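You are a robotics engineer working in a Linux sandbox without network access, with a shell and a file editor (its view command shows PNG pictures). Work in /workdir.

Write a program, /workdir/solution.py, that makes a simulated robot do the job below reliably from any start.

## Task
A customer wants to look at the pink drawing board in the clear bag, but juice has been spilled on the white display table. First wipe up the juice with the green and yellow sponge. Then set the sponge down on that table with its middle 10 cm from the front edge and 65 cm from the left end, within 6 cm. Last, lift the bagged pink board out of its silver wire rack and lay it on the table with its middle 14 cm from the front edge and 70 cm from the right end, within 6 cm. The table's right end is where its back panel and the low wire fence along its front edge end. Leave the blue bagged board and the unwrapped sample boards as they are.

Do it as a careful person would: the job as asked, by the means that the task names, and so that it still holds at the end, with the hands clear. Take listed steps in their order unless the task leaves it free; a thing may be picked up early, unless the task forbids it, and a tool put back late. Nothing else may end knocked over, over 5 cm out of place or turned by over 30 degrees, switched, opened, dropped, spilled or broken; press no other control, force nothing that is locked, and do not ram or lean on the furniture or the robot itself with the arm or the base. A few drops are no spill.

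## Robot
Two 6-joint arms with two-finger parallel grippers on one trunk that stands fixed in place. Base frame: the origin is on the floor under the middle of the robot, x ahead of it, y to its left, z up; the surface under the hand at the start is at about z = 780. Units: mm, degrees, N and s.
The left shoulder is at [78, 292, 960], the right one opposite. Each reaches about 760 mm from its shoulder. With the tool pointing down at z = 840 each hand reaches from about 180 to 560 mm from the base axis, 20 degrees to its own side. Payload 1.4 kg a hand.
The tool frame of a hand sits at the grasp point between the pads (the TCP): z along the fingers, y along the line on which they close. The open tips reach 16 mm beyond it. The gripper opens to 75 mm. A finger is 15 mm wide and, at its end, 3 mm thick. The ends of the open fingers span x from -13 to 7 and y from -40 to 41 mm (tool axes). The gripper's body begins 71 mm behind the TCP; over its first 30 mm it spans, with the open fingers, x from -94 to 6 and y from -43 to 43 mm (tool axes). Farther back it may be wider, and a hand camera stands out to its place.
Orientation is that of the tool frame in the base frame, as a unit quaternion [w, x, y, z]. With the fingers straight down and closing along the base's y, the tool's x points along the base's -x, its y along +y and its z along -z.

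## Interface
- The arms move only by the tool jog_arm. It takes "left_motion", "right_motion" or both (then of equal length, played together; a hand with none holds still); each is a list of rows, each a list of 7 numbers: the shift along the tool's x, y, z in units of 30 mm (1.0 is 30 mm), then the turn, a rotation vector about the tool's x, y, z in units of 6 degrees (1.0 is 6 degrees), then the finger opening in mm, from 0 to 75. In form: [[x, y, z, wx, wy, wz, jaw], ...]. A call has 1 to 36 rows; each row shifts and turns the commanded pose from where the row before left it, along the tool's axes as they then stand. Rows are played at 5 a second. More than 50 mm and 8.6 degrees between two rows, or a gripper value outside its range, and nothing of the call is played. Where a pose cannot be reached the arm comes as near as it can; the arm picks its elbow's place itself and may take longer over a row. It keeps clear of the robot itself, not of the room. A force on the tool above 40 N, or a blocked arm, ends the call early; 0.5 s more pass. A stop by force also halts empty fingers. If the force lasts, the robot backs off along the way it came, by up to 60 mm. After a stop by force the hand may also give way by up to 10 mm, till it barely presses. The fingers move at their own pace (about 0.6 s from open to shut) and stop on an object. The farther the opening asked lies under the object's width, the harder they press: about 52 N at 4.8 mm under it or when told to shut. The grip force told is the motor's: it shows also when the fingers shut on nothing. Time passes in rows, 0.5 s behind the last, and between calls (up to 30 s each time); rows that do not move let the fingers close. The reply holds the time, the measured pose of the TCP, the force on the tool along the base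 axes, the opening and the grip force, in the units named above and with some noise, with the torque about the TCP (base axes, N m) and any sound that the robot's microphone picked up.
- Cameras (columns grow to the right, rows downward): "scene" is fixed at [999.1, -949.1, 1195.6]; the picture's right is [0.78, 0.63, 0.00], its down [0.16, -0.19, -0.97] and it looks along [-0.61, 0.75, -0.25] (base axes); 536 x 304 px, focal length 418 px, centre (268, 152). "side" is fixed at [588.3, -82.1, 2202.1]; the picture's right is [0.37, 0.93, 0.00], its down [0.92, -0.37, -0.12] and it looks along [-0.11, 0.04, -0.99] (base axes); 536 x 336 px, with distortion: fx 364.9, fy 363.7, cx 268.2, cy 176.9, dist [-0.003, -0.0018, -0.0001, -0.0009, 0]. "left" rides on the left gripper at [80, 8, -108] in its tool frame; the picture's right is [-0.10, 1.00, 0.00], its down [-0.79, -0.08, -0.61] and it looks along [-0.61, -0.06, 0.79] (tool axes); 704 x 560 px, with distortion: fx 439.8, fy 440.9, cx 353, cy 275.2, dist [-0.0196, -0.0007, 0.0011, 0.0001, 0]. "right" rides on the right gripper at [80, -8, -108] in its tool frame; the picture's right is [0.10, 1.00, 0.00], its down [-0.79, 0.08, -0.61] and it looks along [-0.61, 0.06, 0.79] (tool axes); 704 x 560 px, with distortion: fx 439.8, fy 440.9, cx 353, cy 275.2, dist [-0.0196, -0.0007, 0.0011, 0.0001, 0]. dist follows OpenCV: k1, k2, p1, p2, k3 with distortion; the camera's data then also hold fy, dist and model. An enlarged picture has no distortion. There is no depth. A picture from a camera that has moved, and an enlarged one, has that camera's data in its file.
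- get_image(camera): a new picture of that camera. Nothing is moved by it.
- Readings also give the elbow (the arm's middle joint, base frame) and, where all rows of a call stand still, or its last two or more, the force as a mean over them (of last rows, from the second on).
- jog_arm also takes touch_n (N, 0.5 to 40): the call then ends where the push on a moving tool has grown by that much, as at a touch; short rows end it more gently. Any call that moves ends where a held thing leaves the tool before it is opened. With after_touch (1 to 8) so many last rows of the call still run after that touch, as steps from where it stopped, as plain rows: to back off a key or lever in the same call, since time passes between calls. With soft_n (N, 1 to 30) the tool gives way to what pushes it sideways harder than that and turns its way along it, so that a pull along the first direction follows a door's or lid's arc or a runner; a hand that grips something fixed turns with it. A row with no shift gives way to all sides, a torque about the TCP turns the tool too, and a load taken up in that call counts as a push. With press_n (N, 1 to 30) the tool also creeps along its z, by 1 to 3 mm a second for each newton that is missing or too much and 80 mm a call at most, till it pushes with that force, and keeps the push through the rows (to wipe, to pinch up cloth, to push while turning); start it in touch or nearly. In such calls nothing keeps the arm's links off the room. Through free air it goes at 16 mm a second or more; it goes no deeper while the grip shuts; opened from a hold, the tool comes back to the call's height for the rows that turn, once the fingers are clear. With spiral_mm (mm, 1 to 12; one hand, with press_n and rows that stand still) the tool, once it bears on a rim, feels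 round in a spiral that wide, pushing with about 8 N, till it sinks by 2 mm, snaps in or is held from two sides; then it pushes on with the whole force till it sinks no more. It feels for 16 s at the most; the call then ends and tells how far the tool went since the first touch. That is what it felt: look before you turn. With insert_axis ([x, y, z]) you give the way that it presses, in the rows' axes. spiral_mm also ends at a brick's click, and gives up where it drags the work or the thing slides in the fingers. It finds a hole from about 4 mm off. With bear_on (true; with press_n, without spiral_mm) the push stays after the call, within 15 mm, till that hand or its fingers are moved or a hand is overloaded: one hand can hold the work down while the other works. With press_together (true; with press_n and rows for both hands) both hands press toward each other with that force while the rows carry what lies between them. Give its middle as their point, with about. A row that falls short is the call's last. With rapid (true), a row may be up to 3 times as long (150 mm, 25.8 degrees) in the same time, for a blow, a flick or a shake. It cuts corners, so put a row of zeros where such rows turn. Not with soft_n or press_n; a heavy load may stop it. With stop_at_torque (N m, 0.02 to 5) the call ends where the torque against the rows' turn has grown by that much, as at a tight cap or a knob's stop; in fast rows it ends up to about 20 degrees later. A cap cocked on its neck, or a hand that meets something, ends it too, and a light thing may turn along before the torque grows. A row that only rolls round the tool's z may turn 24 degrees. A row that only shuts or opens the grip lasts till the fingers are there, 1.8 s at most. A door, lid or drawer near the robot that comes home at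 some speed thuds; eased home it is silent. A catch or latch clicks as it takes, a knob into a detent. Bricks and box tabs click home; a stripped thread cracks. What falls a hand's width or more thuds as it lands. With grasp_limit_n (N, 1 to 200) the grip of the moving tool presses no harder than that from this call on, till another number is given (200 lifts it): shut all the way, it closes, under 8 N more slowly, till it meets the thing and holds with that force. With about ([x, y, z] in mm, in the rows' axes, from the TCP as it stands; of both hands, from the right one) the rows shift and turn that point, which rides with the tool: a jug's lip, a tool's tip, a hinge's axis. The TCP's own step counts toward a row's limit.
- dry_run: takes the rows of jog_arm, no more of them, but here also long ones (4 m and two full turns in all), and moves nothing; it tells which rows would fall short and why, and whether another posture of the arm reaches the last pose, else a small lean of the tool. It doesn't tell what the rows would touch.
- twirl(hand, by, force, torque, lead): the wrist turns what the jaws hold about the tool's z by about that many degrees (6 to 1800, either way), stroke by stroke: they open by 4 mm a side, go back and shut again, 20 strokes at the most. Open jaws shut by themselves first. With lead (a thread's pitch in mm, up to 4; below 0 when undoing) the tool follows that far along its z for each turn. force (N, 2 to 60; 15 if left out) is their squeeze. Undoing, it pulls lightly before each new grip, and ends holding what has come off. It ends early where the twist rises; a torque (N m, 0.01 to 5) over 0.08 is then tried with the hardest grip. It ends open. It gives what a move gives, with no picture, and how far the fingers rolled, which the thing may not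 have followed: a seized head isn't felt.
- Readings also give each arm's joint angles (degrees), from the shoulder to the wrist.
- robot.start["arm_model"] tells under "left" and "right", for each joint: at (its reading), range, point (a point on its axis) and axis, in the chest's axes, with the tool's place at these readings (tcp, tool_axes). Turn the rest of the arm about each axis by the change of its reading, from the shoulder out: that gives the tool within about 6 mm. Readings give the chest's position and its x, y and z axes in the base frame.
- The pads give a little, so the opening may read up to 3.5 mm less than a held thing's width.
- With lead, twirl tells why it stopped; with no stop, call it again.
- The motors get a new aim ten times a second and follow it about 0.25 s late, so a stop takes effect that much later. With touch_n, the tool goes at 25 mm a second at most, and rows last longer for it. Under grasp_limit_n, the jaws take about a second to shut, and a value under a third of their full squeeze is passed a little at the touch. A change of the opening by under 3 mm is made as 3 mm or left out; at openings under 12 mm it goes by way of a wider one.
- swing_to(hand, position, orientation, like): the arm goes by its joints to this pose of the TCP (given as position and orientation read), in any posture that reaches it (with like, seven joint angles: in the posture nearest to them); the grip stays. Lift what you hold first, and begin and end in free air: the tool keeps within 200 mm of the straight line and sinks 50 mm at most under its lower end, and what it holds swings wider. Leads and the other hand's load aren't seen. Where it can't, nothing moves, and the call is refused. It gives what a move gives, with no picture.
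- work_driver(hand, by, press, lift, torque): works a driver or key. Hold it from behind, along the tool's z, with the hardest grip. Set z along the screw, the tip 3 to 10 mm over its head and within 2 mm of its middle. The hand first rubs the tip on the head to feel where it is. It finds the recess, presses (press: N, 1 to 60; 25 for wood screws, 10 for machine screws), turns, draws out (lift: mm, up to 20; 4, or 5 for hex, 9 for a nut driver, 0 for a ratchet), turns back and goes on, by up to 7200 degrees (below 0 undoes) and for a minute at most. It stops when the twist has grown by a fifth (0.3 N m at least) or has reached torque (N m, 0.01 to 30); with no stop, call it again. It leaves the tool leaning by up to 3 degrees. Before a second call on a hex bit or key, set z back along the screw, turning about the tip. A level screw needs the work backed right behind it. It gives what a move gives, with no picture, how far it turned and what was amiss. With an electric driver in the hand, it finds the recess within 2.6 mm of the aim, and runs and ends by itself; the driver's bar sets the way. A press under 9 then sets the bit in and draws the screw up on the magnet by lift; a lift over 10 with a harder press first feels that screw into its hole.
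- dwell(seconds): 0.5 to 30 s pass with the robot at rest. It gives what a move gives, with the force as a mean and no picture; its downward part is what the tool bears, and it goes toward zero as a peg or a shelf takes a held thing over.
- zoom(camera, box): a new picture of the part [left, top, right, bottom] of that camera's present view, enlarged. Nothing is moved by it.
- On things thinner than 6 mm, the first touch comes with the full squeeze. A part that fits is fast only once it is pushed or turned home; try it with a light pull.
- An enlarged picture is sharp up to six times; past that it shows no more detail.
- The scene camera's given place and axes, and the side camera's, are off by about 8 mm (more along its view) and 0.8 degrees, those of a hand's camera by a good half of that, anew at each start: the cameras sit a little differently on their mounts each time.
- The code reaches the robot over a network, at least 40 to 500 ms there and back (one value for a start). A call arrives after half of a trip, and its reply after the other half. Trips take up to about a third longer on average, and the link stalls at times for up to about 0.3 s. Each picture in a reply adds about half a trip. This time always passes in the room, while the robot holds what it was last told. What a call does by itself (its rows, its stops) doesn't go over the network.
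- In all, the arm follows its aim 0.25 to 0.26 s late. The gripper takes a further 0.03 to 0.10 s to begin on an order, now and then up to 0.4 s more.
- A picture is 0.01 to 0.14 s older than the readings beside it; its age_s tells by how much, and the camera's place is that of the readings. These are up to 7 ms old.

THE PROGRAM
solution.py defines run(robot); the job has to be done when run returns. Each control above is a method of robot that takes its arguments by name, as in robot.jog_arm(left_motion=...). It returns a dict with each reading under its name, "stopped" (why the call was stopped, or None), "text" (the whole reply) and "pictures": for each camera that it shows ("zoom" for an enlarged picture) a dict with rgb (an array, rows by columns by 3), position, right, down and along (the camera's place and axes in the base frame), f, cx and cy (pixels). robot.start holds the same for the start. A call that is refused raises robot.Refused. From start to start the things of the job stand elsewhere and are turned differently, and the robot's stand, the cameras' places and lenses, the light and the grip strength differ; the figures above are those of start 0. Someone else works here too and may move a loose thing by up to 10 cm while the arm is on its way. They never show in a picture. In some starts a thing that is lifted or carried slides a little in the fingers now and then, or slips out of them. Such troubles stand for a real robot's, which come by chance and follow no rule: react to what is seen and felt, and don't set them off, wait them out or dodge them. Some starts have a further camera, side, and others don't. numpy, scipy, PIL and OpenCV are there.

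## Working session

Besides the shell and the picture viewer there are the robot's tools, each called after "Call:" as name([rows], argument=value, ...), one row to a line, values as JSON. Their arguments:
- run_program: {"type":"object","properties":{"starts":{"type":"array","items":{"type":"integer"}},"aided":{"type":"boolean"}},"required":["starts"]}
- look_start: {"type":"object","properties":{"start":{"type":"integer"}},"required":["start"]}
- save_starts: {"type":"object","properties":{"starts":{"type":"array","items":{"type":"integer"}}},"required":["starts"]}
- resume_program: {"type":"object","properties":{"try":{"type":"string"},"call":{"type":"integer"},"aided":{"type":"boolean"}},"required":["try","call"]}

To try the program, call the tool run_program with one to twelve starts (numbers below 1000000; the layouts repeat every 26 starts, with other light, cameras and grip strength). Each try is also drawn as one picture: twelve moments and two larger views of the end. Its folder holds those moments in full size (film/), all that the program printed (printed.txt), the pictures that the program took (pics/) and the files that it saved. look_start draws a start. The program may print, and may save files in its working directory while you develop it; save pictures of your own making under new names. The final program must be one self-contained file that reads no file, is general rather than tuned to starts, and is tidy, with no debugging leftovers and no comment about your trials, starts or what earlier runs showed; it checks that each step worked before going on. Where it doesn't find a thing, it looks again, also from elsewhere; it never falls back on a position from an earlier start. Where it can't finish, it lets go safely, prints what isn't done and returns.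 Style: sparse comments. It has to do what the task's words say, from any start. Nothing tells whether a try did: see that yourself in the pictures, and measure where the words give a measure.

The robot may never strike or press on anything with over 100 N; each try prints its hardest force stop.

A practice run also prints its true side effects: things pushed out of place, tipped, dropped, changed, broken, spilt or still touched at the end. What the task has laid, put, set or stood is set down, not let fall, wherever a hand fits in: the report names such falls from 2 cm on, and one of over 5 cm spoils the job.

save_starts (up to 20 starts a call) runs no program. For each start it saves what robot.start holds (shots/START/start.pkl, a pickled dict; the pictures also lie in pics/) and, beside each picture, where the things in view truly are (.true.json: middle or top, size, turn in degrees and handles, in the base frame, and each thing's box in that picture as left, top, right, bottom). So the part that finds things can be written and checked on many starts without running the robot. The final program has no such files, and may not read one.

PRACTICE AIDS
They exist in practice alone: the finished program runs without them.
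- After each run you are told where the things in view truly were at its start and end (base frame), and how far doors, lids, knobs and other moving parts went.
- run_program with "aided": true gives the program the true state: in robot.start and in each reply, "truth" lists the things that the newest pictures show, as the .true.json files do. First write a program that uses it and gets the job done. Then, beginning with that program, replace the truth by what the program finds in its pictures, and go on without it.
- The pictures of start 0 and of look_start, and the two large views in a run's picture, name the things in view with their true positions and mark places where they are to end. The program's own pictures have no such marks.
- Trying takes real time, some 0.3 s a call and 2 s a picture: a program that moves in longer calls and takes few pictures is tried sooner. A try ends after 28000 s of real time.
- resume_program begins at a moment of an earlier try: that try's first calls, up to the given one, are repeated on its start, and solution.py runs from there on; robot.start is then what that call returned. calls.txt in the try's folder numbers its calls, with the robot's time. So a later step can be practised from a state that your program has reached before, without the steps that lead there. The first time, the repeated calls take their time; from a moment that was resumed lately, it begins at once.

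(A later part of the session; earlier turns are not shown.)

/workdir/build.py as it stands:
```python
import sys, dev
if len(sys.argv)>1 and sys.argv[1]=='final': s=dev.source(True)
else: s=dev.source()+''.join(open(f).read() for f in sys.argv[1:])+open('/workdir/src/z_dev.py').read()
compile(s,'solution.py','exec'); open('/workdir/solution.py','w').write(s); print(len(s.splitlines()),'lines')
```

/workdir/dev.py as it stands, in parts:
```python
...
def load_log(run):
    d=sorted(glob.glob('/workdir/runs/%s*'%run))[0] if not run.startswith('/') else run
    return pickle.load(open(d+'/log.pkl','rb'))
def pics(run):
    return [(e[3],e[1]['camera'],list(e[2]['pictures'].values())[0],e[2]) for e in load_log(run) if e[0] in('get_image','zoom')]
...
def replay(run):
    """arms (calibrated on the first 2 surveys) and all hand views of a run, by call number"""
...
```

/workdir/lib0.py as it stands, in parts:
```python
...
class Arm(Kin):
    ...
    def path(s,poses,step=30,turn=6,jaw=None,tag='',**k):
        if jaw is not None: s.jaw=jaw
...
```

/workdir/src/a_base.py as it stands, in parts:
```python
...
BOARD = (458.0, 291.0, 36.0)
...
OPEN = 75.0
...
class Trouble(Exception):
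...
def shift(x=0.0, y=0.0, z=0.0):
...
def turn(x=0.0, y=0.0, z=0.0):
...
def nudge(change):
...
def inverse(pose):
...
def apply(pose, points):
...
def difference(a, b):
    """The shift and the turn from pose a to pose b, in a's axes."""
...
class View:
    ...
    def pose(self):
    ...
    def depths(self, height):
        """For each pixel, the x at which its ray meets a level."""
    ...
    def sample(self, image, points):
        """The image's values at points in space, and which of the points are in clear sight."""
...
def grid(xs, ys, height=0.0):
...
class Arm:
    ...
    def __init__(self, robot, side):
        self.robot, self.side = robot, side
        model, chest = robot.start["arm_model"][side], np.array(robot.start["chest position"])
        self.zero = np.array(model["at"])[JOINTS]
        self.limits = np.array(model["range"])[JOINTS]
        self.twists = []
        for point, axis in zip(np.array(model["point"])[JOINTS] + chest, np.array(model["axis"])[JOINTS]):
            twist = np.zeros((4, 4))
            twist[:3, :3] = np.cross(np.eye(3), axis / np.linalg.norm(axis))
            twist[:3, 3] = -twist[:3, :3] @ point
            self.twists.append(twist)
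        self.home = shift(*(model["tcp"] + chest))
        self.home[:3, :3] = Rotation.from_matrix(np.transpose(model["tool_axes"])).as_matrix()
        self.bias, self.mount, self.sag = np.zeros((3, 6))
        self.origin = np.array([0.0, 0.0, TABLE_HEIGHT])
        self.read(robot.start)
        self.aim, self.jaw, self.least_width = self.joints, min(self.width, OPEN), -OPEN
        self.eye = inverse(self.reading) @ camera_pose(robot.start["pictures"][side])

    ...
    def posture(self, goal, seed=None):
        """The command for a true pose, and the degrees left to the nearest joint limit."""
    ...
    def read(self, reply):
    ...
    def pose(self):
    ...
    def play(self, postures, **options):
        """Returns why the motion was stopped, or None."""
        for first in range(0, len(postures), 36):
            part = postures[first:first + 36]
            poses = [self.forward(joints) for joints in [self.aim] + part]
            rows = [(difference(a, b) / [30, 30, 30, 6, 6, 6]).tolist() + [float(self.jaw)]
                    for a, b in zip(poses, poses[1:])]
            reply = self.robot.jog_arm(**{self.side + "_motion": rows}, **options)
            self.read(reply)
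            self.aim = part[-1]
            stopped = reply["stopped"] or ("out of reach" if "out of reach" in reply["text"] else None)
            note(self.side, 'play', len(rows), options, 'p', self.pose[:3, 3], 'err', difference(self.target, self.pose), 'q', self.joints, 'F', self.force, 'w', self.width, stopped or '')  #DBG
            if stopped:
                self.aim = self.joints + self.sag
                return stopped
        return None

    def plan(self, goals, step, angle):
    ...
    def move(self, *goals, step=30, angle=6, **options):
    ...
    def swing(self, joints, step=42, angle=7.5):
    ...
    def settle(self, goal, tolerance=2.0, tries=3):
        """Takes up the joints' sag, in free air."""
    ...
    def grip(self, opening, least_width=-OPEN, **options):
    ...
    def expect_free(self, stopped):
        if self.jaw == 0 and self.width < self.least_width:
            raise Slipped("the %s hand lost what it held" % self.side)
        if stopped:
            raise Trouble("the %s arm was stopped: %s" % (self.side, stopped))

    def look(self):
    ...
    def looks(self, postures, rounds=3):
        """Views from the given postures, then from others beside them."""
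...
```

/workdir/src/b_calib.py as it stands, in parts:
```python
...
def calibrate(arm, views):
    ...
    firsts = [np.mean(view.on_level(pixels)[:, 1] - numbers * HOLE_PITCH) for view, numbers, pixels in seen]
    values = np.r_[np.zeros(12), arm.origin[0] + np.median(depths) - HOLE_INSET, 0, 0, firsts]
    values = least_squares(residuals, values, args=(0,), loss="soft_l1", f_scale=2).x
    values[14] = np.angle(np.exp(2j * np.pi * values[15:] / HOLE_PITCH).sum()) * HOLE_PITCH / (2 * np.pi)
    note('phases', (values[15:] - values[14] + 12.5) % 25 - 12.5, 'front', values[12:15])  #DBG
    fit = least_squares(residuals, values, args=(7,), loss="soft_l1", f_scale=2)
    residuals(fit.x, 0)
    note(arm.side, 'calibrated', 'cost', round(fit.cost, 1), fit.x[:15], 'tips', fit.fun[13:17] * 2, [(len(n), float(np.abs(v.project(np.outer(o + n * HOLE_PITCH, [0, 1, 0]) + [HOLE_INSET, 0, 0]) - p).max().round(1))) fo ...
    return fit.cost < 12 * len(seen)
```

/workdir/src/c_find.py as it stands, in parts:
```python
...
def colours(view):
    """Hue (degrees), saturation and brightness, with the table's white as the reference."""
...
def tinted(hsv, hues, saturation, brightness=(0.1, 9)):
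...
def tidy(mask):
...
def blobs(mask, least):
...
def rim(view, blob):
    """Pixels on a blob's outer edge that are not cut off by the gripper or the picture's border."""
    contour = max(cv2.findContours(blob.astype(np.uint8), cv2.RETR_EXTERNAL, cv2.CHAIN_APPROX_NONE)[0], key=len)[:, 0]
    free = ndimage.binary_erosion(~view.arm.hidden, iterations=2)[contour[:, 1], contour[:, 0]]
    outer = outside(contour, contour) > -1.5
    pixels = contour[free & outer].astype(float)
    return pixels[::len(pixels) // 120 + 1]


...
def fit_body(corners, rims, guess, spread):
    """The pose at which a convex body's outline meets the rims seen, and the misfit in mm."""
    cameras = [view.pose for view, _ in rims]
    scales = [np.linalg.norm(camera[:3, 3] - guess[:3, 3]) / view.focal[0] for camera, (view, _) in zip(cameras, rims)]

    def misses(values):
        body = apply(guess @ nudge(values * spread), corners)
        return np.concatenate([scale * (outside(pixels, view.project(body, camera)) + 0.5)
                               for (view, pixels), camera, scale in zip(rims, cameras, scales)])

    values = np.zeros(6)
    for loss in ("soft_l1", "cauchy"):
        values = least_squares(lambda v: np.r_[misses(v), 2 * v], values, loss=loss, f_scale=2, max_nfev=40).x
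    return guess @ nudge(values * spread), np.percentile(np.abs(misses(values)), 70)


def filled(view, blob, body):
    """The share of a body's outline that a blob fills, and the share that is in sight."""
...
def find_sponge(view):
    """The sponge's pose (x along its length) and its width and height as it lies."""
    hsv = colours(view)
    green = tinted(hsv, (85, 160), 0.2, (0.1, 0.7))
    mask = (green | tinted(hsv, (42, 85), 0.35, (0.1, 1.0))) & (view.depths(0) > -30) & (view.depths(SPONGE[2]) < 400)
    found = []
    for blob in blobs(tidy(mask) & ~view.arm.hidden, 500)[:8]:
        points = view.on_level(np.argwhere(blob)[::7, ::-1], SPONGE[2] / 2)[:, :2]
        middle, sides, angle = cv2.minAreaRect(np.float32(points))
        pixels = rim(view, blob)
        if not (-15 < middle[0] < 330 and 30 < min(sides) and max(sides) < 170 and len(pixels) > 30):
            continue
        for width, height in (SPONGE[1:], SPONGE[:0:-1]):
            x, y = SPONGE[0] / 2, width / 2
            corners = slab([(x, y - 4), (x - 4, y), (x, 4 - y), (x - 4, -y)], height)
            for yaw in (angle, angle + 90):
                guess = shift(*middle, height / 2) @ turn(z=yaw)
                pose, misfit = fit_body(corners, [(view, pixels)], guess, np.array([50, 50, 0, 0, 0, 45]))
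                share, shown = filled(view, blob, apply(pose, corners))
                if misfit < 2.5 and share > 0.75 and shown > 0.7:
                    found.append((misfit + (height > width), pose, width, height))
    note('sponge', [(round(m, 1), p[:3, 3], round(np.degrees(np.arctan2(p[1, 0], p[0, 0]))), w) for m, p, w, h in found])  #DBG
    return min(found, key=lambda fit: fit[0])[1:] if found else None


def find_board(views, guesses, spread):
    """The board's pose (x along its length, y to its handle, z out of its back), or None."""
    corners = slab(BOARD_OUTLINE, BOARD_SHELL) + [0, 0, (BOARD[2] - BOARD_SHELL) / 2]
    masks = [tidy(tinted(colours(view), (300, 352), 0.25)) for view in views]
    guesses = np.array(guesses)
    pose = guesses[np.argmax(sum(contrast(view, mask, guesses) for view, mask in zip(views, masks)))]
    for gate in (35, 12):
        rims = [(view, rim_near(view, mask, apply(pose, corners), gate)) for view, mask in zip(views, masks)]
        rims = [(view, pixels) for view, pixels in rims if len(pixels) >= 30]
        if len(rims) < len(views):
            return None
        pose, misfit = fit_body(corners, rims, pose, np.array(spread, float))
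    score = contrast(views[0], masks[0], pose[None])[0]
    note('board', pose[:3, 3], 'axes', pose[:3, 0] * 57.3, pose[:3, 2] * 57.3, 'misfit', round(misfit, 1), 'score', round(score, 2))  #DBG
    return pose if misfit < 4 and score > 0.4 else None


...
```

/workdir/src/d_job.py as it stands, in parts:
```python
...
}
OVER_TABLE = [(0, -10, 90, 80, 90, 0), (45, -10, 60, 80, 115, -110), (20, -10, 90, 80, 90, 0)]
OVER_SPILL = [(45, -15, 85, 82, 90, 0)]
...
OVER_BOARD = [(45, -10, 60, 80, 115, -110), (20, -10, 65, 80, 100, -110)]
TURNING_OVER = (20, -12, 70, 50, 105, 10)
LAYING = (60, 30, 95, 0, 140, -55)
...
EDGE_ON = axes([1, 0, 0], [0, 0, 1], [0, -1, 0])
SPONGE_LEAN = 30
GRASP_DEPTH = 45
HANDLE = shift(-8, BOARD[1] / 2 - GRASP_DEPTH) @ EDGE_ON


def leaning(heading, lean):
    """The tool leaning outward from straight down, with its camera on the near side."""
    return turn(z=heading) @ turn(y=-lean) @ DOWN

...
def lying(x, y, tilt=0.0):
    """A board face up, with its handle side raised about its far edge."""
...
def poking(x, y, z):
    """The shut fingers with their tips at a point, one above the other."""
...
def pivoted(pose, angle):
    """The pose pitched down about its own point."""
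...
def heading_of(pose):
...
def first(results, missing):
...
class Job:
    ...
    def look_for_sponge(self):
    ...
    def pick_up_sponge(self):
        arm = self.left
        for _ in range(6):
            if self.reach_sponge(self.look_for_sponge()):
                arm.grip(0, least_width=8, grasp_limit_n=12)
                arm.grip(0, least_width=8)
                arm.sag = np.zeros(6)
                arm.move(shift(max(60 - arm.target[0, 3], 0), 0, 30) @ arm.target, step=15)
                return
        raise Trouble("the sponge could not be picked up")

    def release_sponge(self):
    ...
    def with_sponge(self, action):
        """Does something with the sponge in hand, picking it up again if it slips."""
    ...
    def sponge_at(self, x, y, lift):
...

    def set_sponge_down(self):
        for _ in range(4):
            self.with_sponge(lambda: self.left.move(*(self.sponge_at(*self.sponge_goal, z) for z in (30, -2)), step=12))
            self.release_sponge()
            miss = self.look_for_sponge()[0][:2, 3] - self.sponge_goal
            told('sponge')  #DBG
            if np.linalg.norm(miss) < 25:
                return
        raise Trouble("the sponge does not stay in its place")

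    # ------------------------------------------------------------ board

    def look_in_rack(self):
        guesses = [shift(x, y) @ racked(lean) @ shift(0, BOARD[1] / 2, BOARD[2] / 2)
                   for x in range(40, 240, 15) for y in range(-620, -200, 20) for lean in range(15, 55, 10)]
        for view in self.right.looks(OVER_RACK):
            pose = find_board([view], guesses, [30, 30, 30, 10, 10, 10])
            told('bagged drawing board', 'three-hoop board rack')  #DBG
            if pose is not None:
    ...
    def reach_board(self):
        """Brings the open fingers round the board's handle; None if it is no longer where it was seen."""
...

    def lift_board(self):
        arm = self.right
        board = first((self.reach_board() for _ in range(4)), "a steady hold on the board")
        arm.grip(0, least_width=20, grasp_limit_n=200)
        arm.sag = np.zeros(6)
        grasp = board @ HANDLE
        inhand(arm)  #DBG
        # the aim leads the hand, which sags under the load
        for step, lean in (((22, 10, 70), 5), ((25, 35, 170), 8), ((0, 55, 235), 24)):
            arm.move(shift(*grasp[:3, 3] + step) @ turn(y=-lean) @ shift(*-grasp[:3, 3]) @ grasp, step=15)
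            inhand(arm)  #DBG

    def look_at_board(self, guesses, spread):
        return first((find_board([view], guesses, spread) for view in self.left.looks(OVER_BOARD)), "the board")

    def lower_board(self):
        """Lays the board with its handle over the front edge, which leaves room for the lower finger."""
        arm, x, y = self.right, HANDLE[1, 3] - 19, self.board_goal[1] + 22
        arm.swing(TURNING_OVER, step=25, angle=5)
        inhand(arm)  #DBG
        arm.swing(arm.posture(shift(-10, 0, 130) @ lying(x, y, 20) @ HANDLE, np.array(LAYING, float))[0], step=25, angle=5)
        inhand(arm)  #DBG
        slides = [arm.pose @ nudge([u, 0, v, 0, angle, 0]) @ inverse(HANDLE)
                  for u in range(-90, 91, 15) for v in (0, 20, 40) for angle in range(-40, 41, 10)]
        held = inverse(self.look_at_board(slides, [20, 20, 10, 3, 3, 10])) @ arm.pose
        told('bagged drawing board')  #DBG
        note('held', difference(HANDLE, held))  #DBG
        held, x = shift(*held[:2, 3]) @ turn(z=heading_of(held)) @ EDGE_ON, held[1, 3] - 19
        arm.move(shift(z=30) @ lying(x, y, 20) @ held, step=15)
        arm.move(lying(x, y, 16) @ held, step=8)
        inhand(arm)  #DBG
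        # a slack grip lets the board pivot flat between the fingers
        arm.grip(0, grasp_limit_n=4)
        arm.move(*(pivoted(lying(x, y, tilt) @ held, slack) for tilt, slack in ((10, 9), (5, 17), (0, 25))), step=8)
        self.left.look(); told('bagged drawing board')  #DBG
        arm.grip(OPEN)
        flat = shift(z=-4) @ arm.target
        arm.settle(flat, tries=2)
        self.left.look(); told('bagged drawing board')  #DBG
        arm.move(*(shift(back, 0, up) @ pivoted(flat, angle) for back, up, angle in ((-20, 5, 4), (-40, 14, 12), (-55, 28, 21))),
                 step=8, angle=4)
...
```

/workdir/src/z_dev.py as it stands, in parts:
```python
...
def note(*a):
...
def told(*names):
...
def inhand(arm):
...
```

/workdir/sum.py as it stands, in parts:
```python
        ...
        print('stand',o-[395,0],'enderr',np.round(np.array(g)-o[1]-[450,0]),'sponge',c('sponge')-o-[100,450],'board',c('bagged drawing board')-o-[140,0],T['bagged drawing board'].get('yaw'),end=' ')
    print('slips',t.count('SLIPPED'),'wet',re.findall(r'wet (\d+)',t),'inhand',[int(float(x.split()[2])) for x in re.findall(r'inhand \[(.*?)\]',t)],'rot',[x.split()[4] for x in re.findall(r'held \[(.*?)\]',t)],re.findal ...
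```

View /workdir/view/a.png

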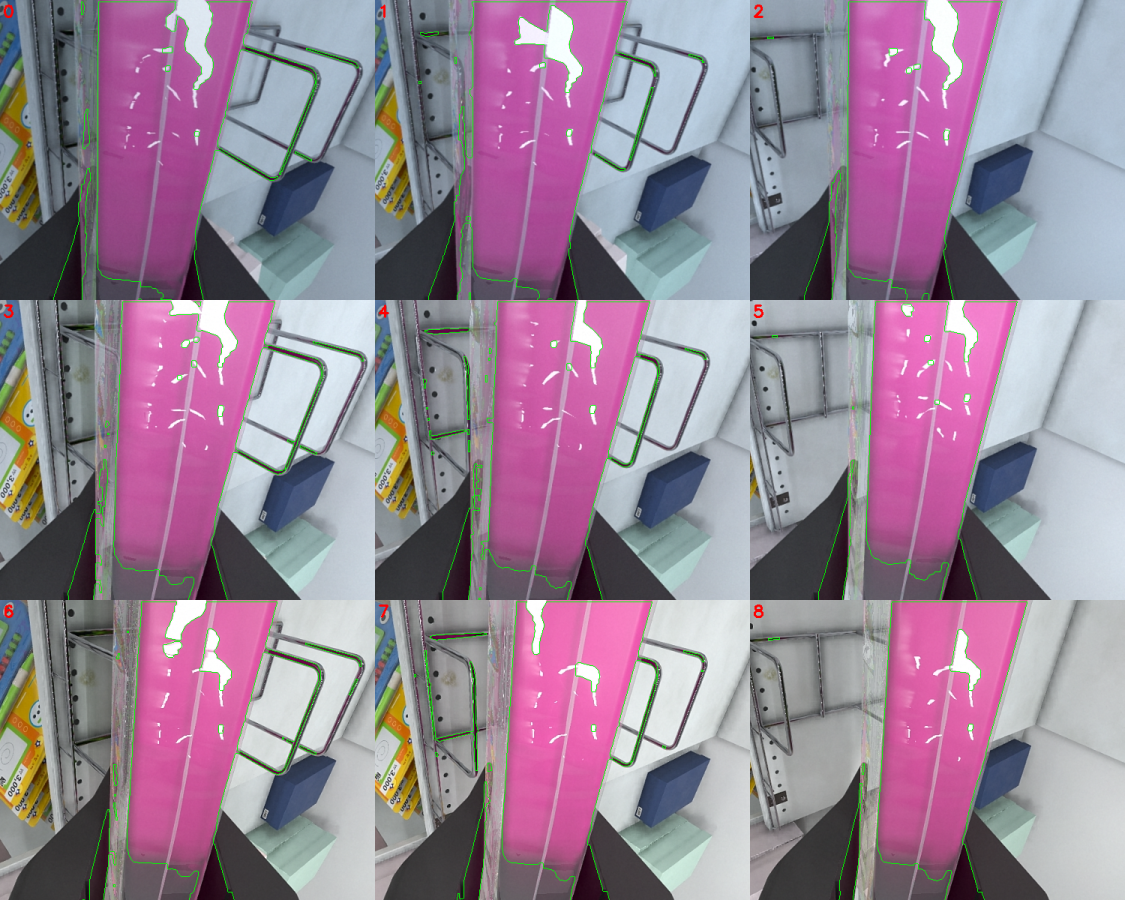

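View /workdir/view/b.png

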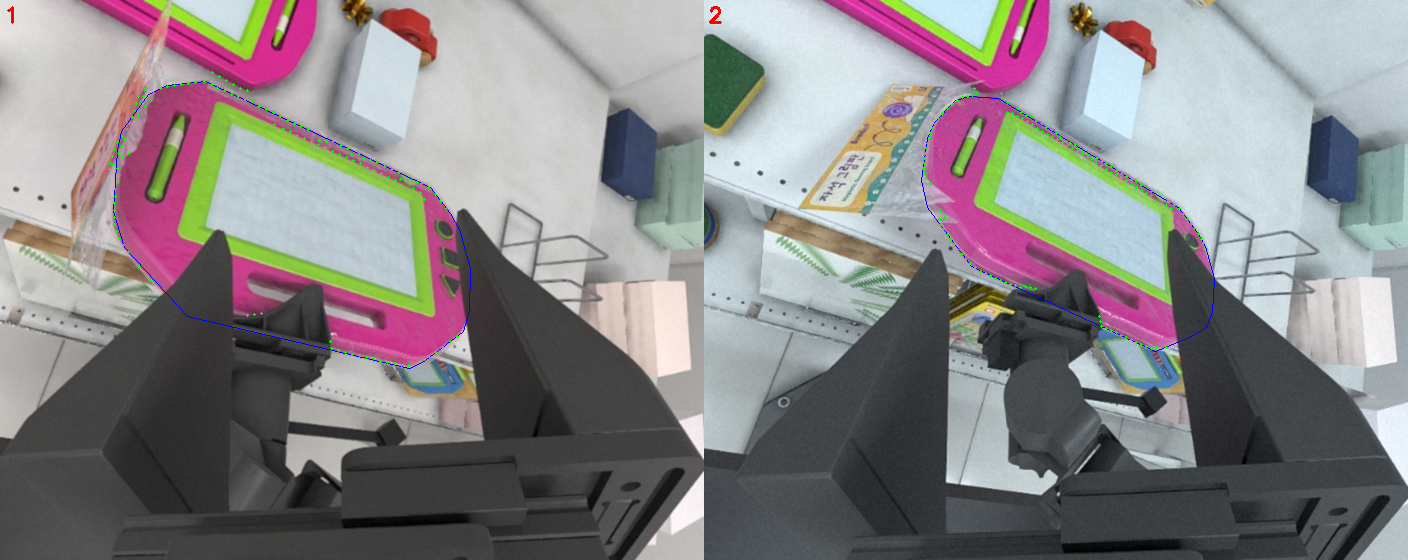

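```bash
cd /workdir && cat > /tmp/h3.py <<'E'
import sys; sys.path.insert(0,'/workdir')
from dev import *
import cv2
def edge_width(view):
    pink=tidy(tinted(colours(view),(300,352),0.25))[:200]
    band=cv2.morphologyEx(pink.astype(np.uint8),cv2.MORPH_OPEN,np.ones((17,9)))
    return np.median([np.ptp(np.flatnonzero(row)) if row.any() else 1 for row in band])
class P:
    def __init__(s,p): s.rgb=p['rgb']
for d in sorted(glob.glob('/workdir/runs/017*')):
    L=load_log(d); k=[e[3] for e in L[1:] if e[0]=='jog_arm' and e[1].get('grasp_limit_n')==200]
    if not k: continue
    w=np.array([edge_width(P(p[2])) for p in pics(d) if p[1]=='right' and p[0]>k[0]])
    print(d[-11:],w[0],63*(w[0]/w[1:]-1))
arms,V,T=replay('017_start11'); a=arms['left']; v=V[56]
hsv=colours(v); green = tinted(hsv, (85, 160), 0.2, (0.1, 0.7)); m=(green | tinted(hsv, (42, 85), 0.35, (0.1, 1.0)))
print([ (b.sum(),np.argwhere(b).mean(0)) for b in blobs(tidy(m),500)], [ (b.sum(),np.argwhere(b).mean(0)) for b in blobs(tidy(m&(v.depths(0)>-30)),500)])
import dev
fb=dev.fit_body
def f2(*a):
    r=fb(*a); print('  fit',r[0][:3,3],round(r[1],1)); return r
dev.fit_body=f2; fl=dev.filled
def f3(*a):
    r=fl(*a); print('  filled',np.round(r,2)*100); return r
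dev.filled=f3
dev.find_sponge(v)
# coverage
def cover(q,dx):
    a.origin=np.array([395+dx,0,780.]); a.bias[:]=0; v.joints=np.array(q,float); G=grid(np.arange(-20,270,20.),np.arange(-100,700,25.),32)
    ok=v.sample(v.rgb,G)[1]&v.sample(v.rgb,G*[1,1,0])[1]
    return [''.join('#' if x else '.' for x in r[::-1]) for r in ok[::-1]]
for dx in(0,50):
    C=[cover(q,dx) for q in [(0,-10,90,80,90,0),(0,-15,97,80,90,0),(-20,-15,97,80,90,0),(25,-15,92,80,90,0)]]
    for r in list(zip(*C))[::2]: print('  '.join(r))
    print()
E
python /tmp/h3.py
```

```text
/017_start1 181.0 [ 0.   0.3  0.3  0.3 -5.7 -4.8]
017_start10 224.5 [ 0.  46.6 45.8 19.2  3.1 12.4]
017_start12 180.0 [0.  4.7 5.5 4.9 3.5 0. ]
017_start15 172.5 [ 0.   0.   4.5 -0.9 -8.9 -2.5]
017_start16 189.0 [16.4 16.4 17.7 15.1 -1.1 11. ]
017_start17 188.0 [ -1.    0.    3.9   0.  -11.1  -4.8]
017_start18 160.0 [  0.    0.    1.2   3.5 -10.5  -6.1]
017_start19 185.0 [  0.    0.    3.2   4.8 -13.2  -4.7]
/017_start3 181.0 [ 0.3  0.3  1.4  2.9 -2.2 -4.4]
/017_start7 201.5 [ 0.   0.2 -0.2 -0.6 -6.8 -6.2]
/017_start8 181.0 [ 0.   5.9  8.3  8.7 -7.4]
[(np.int64(7657), array([ 45.2, 540.7])), (np.int64(2723), array([13.5, 53.9])), (np.int64(1150), array([282.6, 356.8]))] [(np.int64(7657), array([ 45.2, 540.7])), (np.int64(2618), array([13.9, 55.5])), (np.int64(1150), array([282.6, 356.8]))]
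  fit [ 43.1 475.   16. ] 3.1
  filled [97. 89.]
  fit [ 45.4 472.4  16. ] 10.4
  filled [ 75. 102.]
  fit [ 49.4 477.6  30. ] 13.2
  filled [81. 96.]
  fit [ 30.2 458.4  30. ] 10.6
  filled [ 73. 102.]
sponge []
#########..############..#######  ########...############....#####  ..############...########.......  ..........##########..##########
##########.###########.#########  #########..###########...#######  ..############..#########.......  ..........######################
################################  ##########.###########..########  ...#####################........  ...........#####################
.###############################  .###############################  #...####################........  ...........#####################
..#############################.  ..##############################  ####.##################.........  ............####################
...###########################..  ...###########################..  #######################.........  ..............##################
....########################....  ....#########################...  ######################..........  .................###############
................###########.....  ....########################....  ######################..........  ....................############

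########...############....#####  ######.....############......###  ##############....########......  ..........##########..##########
#########..############..#######  ########...############....#####  .#############...#########......  ..........##########..##########
##########.###########..########  #########..###########....######  ..############..#########.......  ..........######################
################################  ##########.###########..########  ...############.########........  ...........#####################
.###############################  .#####################.#########  #...####################........  ...........#####################
..#############################.  ..##############################  ###..##################.........  ...........#####################
...###########################..  ..#############################.  #######################.........  ..............##################
....#########################...  ...##########################...  ######################..........  ................################
```

```bash
cd /workdir && cat > /tmp/m1.py <<'E'
import sys; sys.path.insert(0,'/workdir')
from dev import *
for d in sorted(glob.glob('/workdir/runs/%s*'%sys.argv[1])):
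    L=load_log(d); last={}; out=[]; gs=gb=False
    for e in L:
        r=e[1] if e[0]=='start' else e[2]
        if e[0]=='jog_arm' and 'grasp_limit_n' in e[1]:
            if 'left_motion' in e[1]: gs=True
            else: gb=True
        for x in r.get('truth',[]):
            c=np.array(x.get('centre',x.get('top'))); n=x['name']
            if n in last and np.linalg.norm(c-last[n])>6 and not(n=='sponge' and gs) and not(gb and n in('bagged drawing board','header card')): out.append((e[3],n,c-last[n]))
            last[n]=c
    if out: print(d[-11:],out)
E
python /tmp/m1.py '01[3467]'
```

```text
Traceback (most recent call last):
  File "/tmp/m1.py", line 12, in <module>
    if n in last and np.linalg.norm(c-last[n])>6 and not(n=='sponge' and gs) and not(gb and n in('bagged drawing board','header card')): out.append((e[3],n,c-last[n]))
                                                                                                                                                     ~^^^
IndexError: tuple index out of range
```

```bash
cd /workdir && sed -i "s/for x in r.get('truth',\[\]):/for x in [x for x in r.get('truth',[]) if 'carded' not in x['name'] and 'leaf' not in x['name']]:/; s/out.append((e\[3\]/out.append((e[-1] if e[0]!='start' else 0/" /tmp/m1.py && python /tmp/m1.py '01[3467]' | cut -c1-330
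```

```text
/013_start0 [(94, 'mid-slot card rack', array([   4., -319.,    0.])), (94, 'mid-slot card rack', array([ -4., 319.,   0.])), (95, 'mid-slot card rack', array([   4., -319.,    0.])), (95, 'mid-slot card rack', array([ -4., 319.,   0.])), (96, 'mid-slot card rack', array([   4., -319.,    0.])), (96, 'mid-slot card rack', array(
/013_start4 [(97, 'mid-slot card rack', array([   4., -319.,    0.])), (106, 'mid-slot card rack', array([ -4., 319.,   0.])), (107, 'mid-slot card rack', array([   4., -319.,    0.])), (107, 'mid-slot card rack', array([ -4., 319.,   0.])), (108, 'mid-slot card rack', array([   4., -319.,    0.])), (108, 'mid-slot card rack', a
/014_start2 [(94, 'mid-slot card rack', array([   4., -319.,    0.])), (95, 'mid-slot card rack', array([ -4., 319.,   0.])), (96, 'mid-slot card rack', array([   4., -319.,    0.])), (96, 'mid-slot card rack', array([ -4., 319.,   0.])), (97, 'mid-slot card rack', array([   4., -319.,    0.])), (97, 'mid-slot card rack', array(
/014_start5 [(93, 'mid-slot card rack', array([   4., -319.,    0.])), (93, 'mid-slot card rack', array([ -4., 319.,   0.])), (94, 'mid-slot card rack', array([   4., -319.,    0.])), (94, 'mid-slot card rack', array([ -4., 319.,   0.])), (95, 'mid-slot card rack', array([   4., -319.,    0.])), (95, 'mid-slot card rack', array(
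/014_start8 [(125, 'mid-slot card rack', array([   4., -319.,    0.])), (125, 'mid-slot card rack', array([ -4., 319.,   0.])), (126, 'mid-slot card rack', array([   4., -319.,    0.])), (127, 'mid-slot card rack', array([ -4., 319.,   0.])), (127, 'mid-slot card rack', array([   4., -319.,    0.])), (133, 'mid-slot card rack', 
/014_start9 [(93, 'mid-slot card rack', array([   4., -319.,    0.])), (93, 'mid-slot card rack', array([ -4., 319.,   0.])), (94, 'mid-slot card rack', array([   4., -319.,    0.])), (96, 'mid-slot card rack', array([ -4., 319.,   0.])), (101, 'mid-slot card rack', array([   4., -319.,    0.])), (103, 'mid-slot card rack', arra
016_start10 [(113, 'mid-slot card rack', array([   4., -319.,    0.])), (114, 'mid-slot card rack', array([ -4., 319.,   0.])), (114, 'mid-slot card rack', array([   4., -319.,    0.])), (115, 'mid-slot card rack', array([ -4., 319.,   0.]))]
016_start14 [(103, 'mid-slot card rack', array([   4., -319.,    0.])), (103, 'mid-slot card rack', array([ -4., 319.,   0.]))]
/016_start8 [(187, 'mid-slot card rack', array([   4., -319.,    0.])), (188, 'mid-slot card rack', array([ -4., 319.,   0.])), (188, 'mid-slot card rack', array([   4., -319.,    0.])), (189, 'mid-slot card rack', array([ -4., 319.,   0.])), (189, 'mid-slot card rack', array([   4., -319.,    0.])), (194, 'mid-slot card rack', 
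017_start10 [(95, 'mid-slot card rack', array([   4., -319.,    0.])), (101, 'mid-slot card rack', array([ -4., 319.,   0.])), (111, 'mid-slot card rack', array([   4., -319.,    0.])), (112, 'mid-slot card rack', array([ -4., 319.,   0.])), (112, 'mid-slot card rack', array([   4., -319.,    0.])), (113, 'mid-slot card rack', a
017_start12 [(110, 'mid-slot card rack', array([   4., -319.,    0.])), (110, 'mid-slot card rack', array([ -4., 319.,   0.])), (111, 'mid-slot card rack', array([   4., -319.,    0.])), (116, 'mid-slot card rack', array([ -4., 319.,   0.]))]
017_start16 [(100, 'mid-slot card rack', array([ -4., 319.,   0.]))]
017_start17 [(99, 'mid-slot card rack', array([   4., -319.,    0.])), (100, 'mid-slot card rack', array([ -4., 319.,   0.]))]
017_start19 [(118, 'mid-slot card rack', array([   4., -319.,    0.])), (119, 'mid-slot card rack', array([ -4., 319.,   0.]))]
/017_start7 [(111, 'mid-slot card rack', array([   4., -319.,    0.])), (112, 'mid-slot card rack', array([ -4., 319.,   0.])), (113, 'mid-slot card rack', array([   4., -319.,    0.])), (113, 'mid-slot card rack', array([ -4., 319.,   0.])), (114, 'mid-slot card rack', array([   4., -319.,    0.])), (114, 'mid-slot card rack', 
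```

```bash
cd /workdir && sed -i "s/'leaf' not in x\['name'\]/'leaf' not in x['name'] and 'mid-slot' not in x['name']/" /tmp/m1.py && python /tmp/m1.py '01[3467]' | cut -c1-250; python - <<'E'
def edit(path,pairs):
    s=open(path).read()
    for a,b in pairs:
        assert s.count(a)==1,a
        s=s.replace(a,b)
    open(path,'w').write(s)
edit('src/c_find.py',[
("free = ndimage.binary_erosion(~view.arm.hidden, iterations=2)[contour[:, 1], contour[:, 0]]","free = ndimage.binary_erosion(~view.arm.hidden, iterations=4)[contour[:, 1], contour[:, 0]]"),
('''meets the rims seen, and the misfit in mm."""''','''meets the rims seen, and each pixel's miss in mm."""'''),
("np.percentile(np.abs(misses(values)), 70)","np.abs(misses(values))"),
('''                pose, misfit = fit_body(corners, [(view, pixels)], guess, np.array([50, 50, 0, 0, 0, 45]))
                share, shown = filled(view, blob, apply(pose, corners))
                if misfit < 2.5 and''','''                pose, misses = fit_body(corners, [(view, pixels)], guess, np.array([50, 50, 0, 0, 0, 45]))
                misfit = np.percentile(misses, 70)
                share, shown = filled(view, blob, apply(pose, corners))
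                if misfit < 3.5 and'''),
('''    masks = [tidy(tinted(colours(view), (300, 352), 0.25)) for view in views]
''','''    masks = [pink(view) for view in views]
'''),
("pose, misfit = fit_body(corners, rims, pose, np.array(spread, float))","pose, misses = fit_body(corners, rims, pose, np.array(spread, float))"),
("round(misfit, 1), 'score'","round(np.median(misses), 1), 'score'"),
("return pose if misfit < 4 and score > 0.4 else None","return pose if np.median(misses) < 3.5 and score > 0.4 else None"),
('''def find_board(views''','''def pink(view):
    return tidy(tinted(colours(view), (300, 352), 0.25))


def edge_width(view):
    """How many pixels wide the edge of the board in the hand appears."""
    band = cv2.morphologyEx(pink(view)[:200].astype(np.uint8), cv2.MORPH_OPEN, np.ones((17, 9)))
    return np.median([np.ptp(np.flatnonzero(row)) if row.any() else 1 for row in band])


def find_board(views'''),
])
E
sed -n '/^class Job/,$p' src/d_job.py | sed -n '1,12p'
```

```text
class Job:
    def __init__(self, robot):
        self.left, self.right = Arm(robot, "left"), Arm(robot, "right")
        self.sponge_depth = None

    def measure_table(self):
        raise_hand(self.right)
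        raise_hand(self.left)
        self.board_goal = np.array([140.0, survey(self.right, -1, (400, 740)) + 700])
        self.right.swing(PARK["right"])
        self.sponge_goal = np.array([100.0, survey(self.left, 1, (45, 200)) - 650])
        note('goals', self.sponge_goal, self.board_goal)  #DBG
```

```bash
cd /workdir && python - <<'E'
def edit(path,pairs):
    s=open(path).read()
    for a,b in pairs:
        assert s.count(a)==1,a
        s=s.replace(a,b)
    open(path,'w').write(s)
edit('src/b_calib.py',[("fit.cost < 12 * len(seen)","fit.cost < 25 * len(seen)")])
edit('src/a_base.py',[
("        self.eye = inverse(self.reading)","        self.trail = []\n        self.eye = inverse(self.reading)"),
('''            if stopped:
                self.aim = self.joints + self.sag
                return stopped
''','''            if stopped:
                self.aim = self.joints + self.sag
                return stopped
            self.trail += part
'''),
('''        if self.jaw == 0 and self.width < self.least_width:
''','''        if self.width < self.least_width or "left the tool" in (stopped or ""):
'''),
])
s=open('src/d_job.py').read()
i=s.index('    def set_sponge_down(self):'); j=s.index('    # ------------------------------------------------------------ board')
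s=s[:i]+'''    def set_sponge_down(self):
        for _ in range(5):
            if self.sponge_depth is None and np.linalg.norm(self.look_for_sponge()[0][:2, 3] - self.sponge_goal) < 30:
                told('sponge')  #DBG
                return
            self.with_sponge(lambda: self.left.move(*(self.sponge_at(*self.sponge_goal, z) for z in (30, -2)), step=12))
            self.release_sponge()
        raise Trouble("the sponge does not stay in its place")

'''+s[j:]
i=s.index('    def lift_board(self):')
s=s[:i]+'''    def lift_board(self):
        """Lifts the board clear of the rack; if it slides in the fingers, stands it back and takes it deeper."""
        arm = self.right
        grasp = first((self.reach_board() for _ in range(4)), "a steady hold on the board") @ HANDLE
        for _ in range(4):
            arm.grip(0, least_width=20, grasp_limit_n=200)
            arm.sag, arm.trail = np.zeros(6), [arm.aim]
            way, width = [grasp], edge_width(arm.look())
            inhand(arm)  #DBG
            for step, lean in LIFT:
                way.append(shift(*step) @ pivoted(grasp, -lean))
                arm.move(way[-1], step=15)
                slid = (-arm.eye[2, 3] - GRASP_DEPTH) * (width / edge_width(arm.look()) - 1)
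                inhand(arm); note('slid', round(slid, 1))  #DBG
                if slid > 12:
                    break
            else:
                return
            note('REGRASP')  #DBG
            arm.move(*(pose @ shift(z=-min(0.7 * slid, 40)) for pose in way[-2::-1]), step=12)
            inhand(arm)  #DBG
            arm.grip(50)
            inhand(arm)  #DBG
            arm.move(grasp, step=8)
        raise Trouble("the board keeps sliding in the fingers")

    def look_for_board(self, guesses, rounds=3):
        fits = (find_board([view], guesses, [20, 20, 8, 3, 3, 10]) for view in self.left.looks(OVER_BOARD, rounds))
        return next((pose for pose in fits if pose is not None), None)

    def hold_on_board(self):
        """The tool's pose on the board, which may have slid or swivelled on the way."""
        tool = self.right.pose
        board = self.look_for_board([tool @ nudge([u, 0, v, 0, angle, 0]) @ inverse(HANDLE)
                                     for u in range(-90, 91, 15) for v in (0, 20, 40) for angle in range(-40, 41, 10)])
        told('bagged drawing board')  #DBG
        if board is None:
            return HANDLE
        held = inverse(board) @ tool
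        note('held', difference(HANDLE, held))  #DBG
        return shift(*held[:2, 3]) @ turn(z=heading_of(held)) @ EDGE_ON

    def lower_board(self):
        """Lays the board beside the fence, with its handle over the front edge to leave room for the lower finger."""
        arm, y = self.right, self.board_goal[1] + 22
        arm.swing(TURNING_OVER, step=25, angle=5)
        inhand(arm)  #DBG
        hover = shift(-10, 0, 130) @ lying(HANDLE[1, 3] - OVERHANG, y, 20) @ HANDLE
        arm.swing(arm.posture(hover, np.array(LAYING, float))[0], step=25, angle=5)
        inhand(arm)  #DBG
        held = self.hold_on_board()
        x = held[1, 3] - OVERHANG
        arm.move(shift(z=30) @ lying(x, y, 20) @ held, step=15)
        arm.move(lying(x, y, 16) @ held, step=8)
        # a slack grip lets the board pivot flat between the fingers
        arm.grip(0, grasp_limit_n=4)
        arm.move(*(pivoted(lying(x, y, tilt) @ held, slack) for tilt, slack in ((10, 9), (5, 17), (0, 25))), step=8)
        self.left.look(); told('bagged drawing board')  #DBG
        arm.grip(OPEN)
        flat = shift(z=-4) @ arm.target
        arm.settle(flat, tries=2)
        self.left.look(); told('bagged drawing board')  #DBG
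        arm.move(*(shift(-back, 0, up) @ pivoted(flat, pitch) for back, up, pitch in WITHDRAWAL), step=8, angle=4)
        arm.sag = np.zeros(6)

    def board_on_table(self):
        board = self.look_for_board([lying(x, self.board_goal[1] + y) @ turn(z=yaw) for x in range(35, 200, 15)
                                     for y in range(-100, 150, 15) for yaw in range(-30, 31, 10)])
        told('bagged drawing board')  #DBG
        return board

    def slide_board_in(self, board):
        """Pushes the board in by its edge, on a line through its centre of weight."""
        arm, depth = self.right, self.board_goal[0] - 10
        slope = np.clip((self.board_goal[1] - board[1, 3]) / max(depth - board[0, 3], 1), -0.35, 0.35)
        offset = np.clip(HANDLE[0, 3] + slope * BOARD[1] / 2 - 5 * (heading_of(board) + 90), -75, 75)
        tip = apply(board, [offset, BOARD[1] / 2, 0])[:2]
        arm.grip(0, grasp_limit_n=20)
        arm.move(poking(*tip - [20, 0], 62), poking(*tip - [20, 0], 20), step=15)
        arm.settle(arm.target)
        for _ in range(4):
            if board is None or board[0, 3] > depth - 5:
                break
            tip += (depth - board[0, 3]) * np.array([1, 1.6 * slope])
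            arm.move(poking(*tip, 20), step=6)
            board = self.board_on_table()
        arm.sag = np.zeros(6)
        arm.move(poking(*tip - [35, 0], 37))

    def clear_right_hand(self):
        arm = self.right
        arm.jaw, arm.least_width = arm.width, -OPEN
        if arm.pose[2, 3] < 170:
            arm.move(shift(z=180 - arm.pose[2, 3]) @ arm.pose)
        elif arm.pose[2, 3] < 320:
            arm.move(arm.pose @ shift(z=-60))
        arm.jaw = OPEN
        arm.swing(TURNING_OVER)

    def lay_board(self):
        self.left.swing(OVER_BOARD[0])
        for _ in range(3):
            try:
                self.lift_board()
                self.lower_board()
            except Slipped:
                note('SLIPPED board')  #DBG
                self.clear_right_hand()
            board = self.board_on_table()
            if board is not None:
                self.slide_board_in(board)
                break
        self.clear_right_hand()
        board = self.board_on_table()
        if board is None or np.linalg.norm(board[:2, 3] - self.board_goal) > 50:
            raise Trouble("the board is not seen in its place")

    # ------------------------------------------------------------ giving up

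    def let_go(self):
        """Puts down what is still held: the sponge on the table, the board back in its rack."""
        if self.sponge_depth is not None:
            x, y = self.left.pose[:2, 3]
            self.left.least_width = -OPEN
            self.left.move(self.sponge_at(np.clip(x, 50, 140), y, 0), step=12)
            self.release_sponge()
        arm = self.right
        if arm.width > arm.least_width > 0:
            arm.play(arm.trail[::-1])
            arm.grip(OPEN)
        self.clear_right_hand()


def run(robot):
    job = Job(robot)
    steps = [("find the table's edges", job.measure_table), ("wipe up the juice", job.wipe),
             ("set the sponge down", job.set_sponge_down), ("lay the board on the table", job.lay_board),
             ("check the sponge's place", job.set_sponge_down)]
    for number, (_, step) in enumerate(steps):
        try:
            step()
        except (Trouble, robot.Refused) as trouble:
            note(traceback.format_exc())  #DBG
            print("Not done: %s (%s)." % (", ".join(name for name, _ in steps[number:]), trouble))
            try:
                job.let_go()
            except (Trouble, robot.Refused) as trouble:
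                print("The hands are not clear (%s)." % trouble)
            return
'''
s=s.replace('''OVER_TABLE = [(0, -10, 90, 80, 90, 0), (45, -10, 60, 80, 115, -110), (20, -10, 90, 80, 90, 0)]''','''OVER_TABLE = [(0, -15, 97, 80, 90, 0), (25, -15, 92, 80, 90, 0), (-20, -15, 97, 80, 90, 0)]''')
s=s.replace('''GRASP_DEPTH = 45
HANDLE = shift(-8, BOARD[1] / 2 - GRASP_DEPTH) @ EDGE_ON
''','''GRASP_DEPTH = 45
HANDLE = shift(-8, BOARD[1] / 2 - GRASP_DEPTH) @ EDGE_ON
OVERHANG = 19
# these aims lead the hand, which sags under the load
LIFT = [((22, 10, 70), 5), ((25, 35, 170), 8), ((0, 55, 235), 24)]
WITHDRAWAL = [(20, 5, 4), (40, 14, 12), (55, 28, 21), (62, 70, 28)]
''')
open('src/d_job.py','w').write(s)
s=open('sum.py').read()
s=s.replace("'slips',t.count('SLIPPED'),","'slips',t.count('SLIPPED'),'regrasps',t.count('REGRASP'),")
open('sum.py','w').write(s)
E
python build.py
```

```text
1004 lines
```

Call:
run_program(starts=[10,16,11,8], aided=true)

```text
start 10: the program ran to its end; ended at 199 s after 123 calls; force stops 0; side effects: none; picture: runs/018_start10/film.png
truly, at the start (base frame, mm): sponge middle [489.0, 256.0, 796.0]; display table front top [535.0, 400.0, 780.0], turned -90.0 degrees; bagged drawing board middle [418.0, -422.0, 908.0], turned -90.0 degrees
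truly, at the end (base frame, mm): sponge middle [500.0, 447.0, 796.0]; display table front top [535.0, 400.0, 780.0], turned -90.0 degrees; bagged drawing board middle [528.0, 33.0, 798.0], turned 90.0 degrees; header card middle [519.0, 286.0, 794.0], turned to 0.8 degrees (shut 0.0, open 90.0)
truly, parts that move: header card turns from 0 (shut) to 90 (open) degrees: 14.2 at the start, -65.5 to 21.6 on the way, 0.8 at the end; eraser slider slides from 0 (shut) to 250 (open) mm: 0 at the start, 0 to 0 on the way, 0 at the end; doodle pad slider slides from 0 (shut) to 126 (open) mm: 0 at the start, 0 to 0 on the way, 0 at the end; eighth counting bead slides from 0 (shut) to 49 (open) mm: 0 at the start, 0 to 0 on the way, 0 at the end

start 16: the program ran to its end; ended at 231 s after 124 calls; force stops 0; side effects: none; picture: runs/018_start16/film.png
truly, at the start (base frame, mm): sponge middle [545.0, 333.0, 796.0]; display table front top [585.0, 350.0, 780.0], turned -90.0 degrees; bagged drawing board middle [468.0, -472.0, 908.0], turned -90.0 degrees
truly, at the end (base frame, mm): sponge middle [548.0, 400.0, 796.0]; display table front top [585.0, 350.0, 780.0], turned -90.0 degrees; bagged drawing board middle [579.0, -32.0, 798.0], turned 90.0 degrees; header card middle [572.0, 221.0, 794.0], turned to 0.8 degrees (shut 0.0, open 90.0)
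truly, parts that move: header card turns from 0 (shut) to 90 (open) degrees: 14.2 at the start, -72.7 to 21.7 on the way, 0.8 at the end; eraser slider slides from 0 (shut) to 250 (open) mm: 0 at the start, 0 to 0 on the way, 0 at the end; doodle pad slider slides from 0 (shut) to 126 (open) mm: 0 at the start, 0 to 0 on the way, 0 at the end; eighth counting bead slides from 0 (shut) to 49 (open) mm: 0 at the start, 0 to 0 on the way, 0 at the end

start 11: the program ran to its end; ended at 277 s after 139 calls; force stops 0; side effects: none; picture: runs/018_start11/film.png
truly, at the start (base frame, mm): sponge middle [438.0, 474.0, 796.0]; display table front top [535.0, 450.0, 780.0], turned -90.0 degrees; bagged drawing board middle [418.0, -372.0, 908.0], turned -90.0 degrees; three-hoop board rack middle [583.0, -416.0, 864.0], turned -90.0 degrees; small gift box lid middle [770.0, 25.0, 848.0], turned -86.0 degrees; small gift box middle [770.0, 25.0, 819.0], turned -86.0 degrees; carded letter set middle [406.0, -58.0, 524.0], turned -90.0 degrees; carded letter set middle [393.0, -54.0, 524.0], turned -90.0 degrees; carded letter set middle [381.0, -50.0, 524.0], turned -90.0 degrees; carded letter set middle [368.0, -58.0, 524.0], turned -90.0 degrees; carded letter set middle [356.0, -54.0, 524.0], turned -90.0 degrees; carded letter set middle [343.0, -50.0, 524.0], turned -90.0 degrees; header card middle [421.0, -624.0, 922.0], turned to 14.2 degrees (shut 0.0, open 90.0)
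truly, at the end (base frame, mm): sponge middle [513.0, 523.0, 796.0]; display table front top [535.0, 450.0, 780.0], turned -90.0 degrees; bagged drawing board middle [527.0, 64.0, 798.0], turned 90.0 degrees; header card middle [516.0, 317.0, 794.0], turned to 0.8 degrees (shut 0.0, open 90.0)
truly, parts that move: header card turns from 0 (shut) to 90 (open) degrees: 14.2 at the start, -77.9 to 14.2 on the way, 0.8 at the end; eraser slider slides from 0 (shut) to 250 (open) mm: 0 at the start, 0 to 0 on the way, 0 at the end; doodle pad slider slides from 0 (shut) to 126 (open) mm: 0 at the start, 0 to 0 on the way, 0 at the end; eighth counting bead slides from 0 (shut) to 49 (open) mm: 0 at the start, 0 to 0 on the way, 0 at the end; seventh counting bead slides from 0 (shut) to 49 (open) mm: 0 at the start, 0 to 0 on the way, 0 at the end; sixth counting bead slides from 0 (shut) to 49 (open) mm: 0 at the start, 0 to 0 on the way, 0 at the end

start 8: the program ran to its end; ended at 218 s after 138 calls; force stops 0; side effects: none; picture: runs/018_start8/film.png
truly, at the start (base frame, mm): sponge middle [442.0, 285.0, 796.0]; display table front top [535.0, 400.0, 780.0], turned -90.0 degrees; bagged drawing board middle [418.0, -422.0, 908.0], turned -90.0 degrees
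truly, at the end (base frame, mm): sponge middle [500.0, 450.0, 796.0]; display table front top [535.0, 400.0, 780.0], turned -90.0 degrees; bagged drawing board middle [529.0, 34.0, 798.0], turned 92.0 degrees; header card middle [513.0, 287.0, 794.0], turned to 0.8 degrees (shut 0.0, open 90.0)
truly, parts that move: header card turns from 0 (shut) to 90 (open) degrees: 14.2 at the start, -83.8 to 14.2 on the way, 0.8 at the end; eraser slider slides from 0 (shut) to 250 (open) mm: 0 at the start, 0 to 0 on the way, 0 at the end; doodle pad slider slides from 0 (shut) to 126 (open) mm: 0 at the start, 0 to 0 on the way, 0 at the end
```

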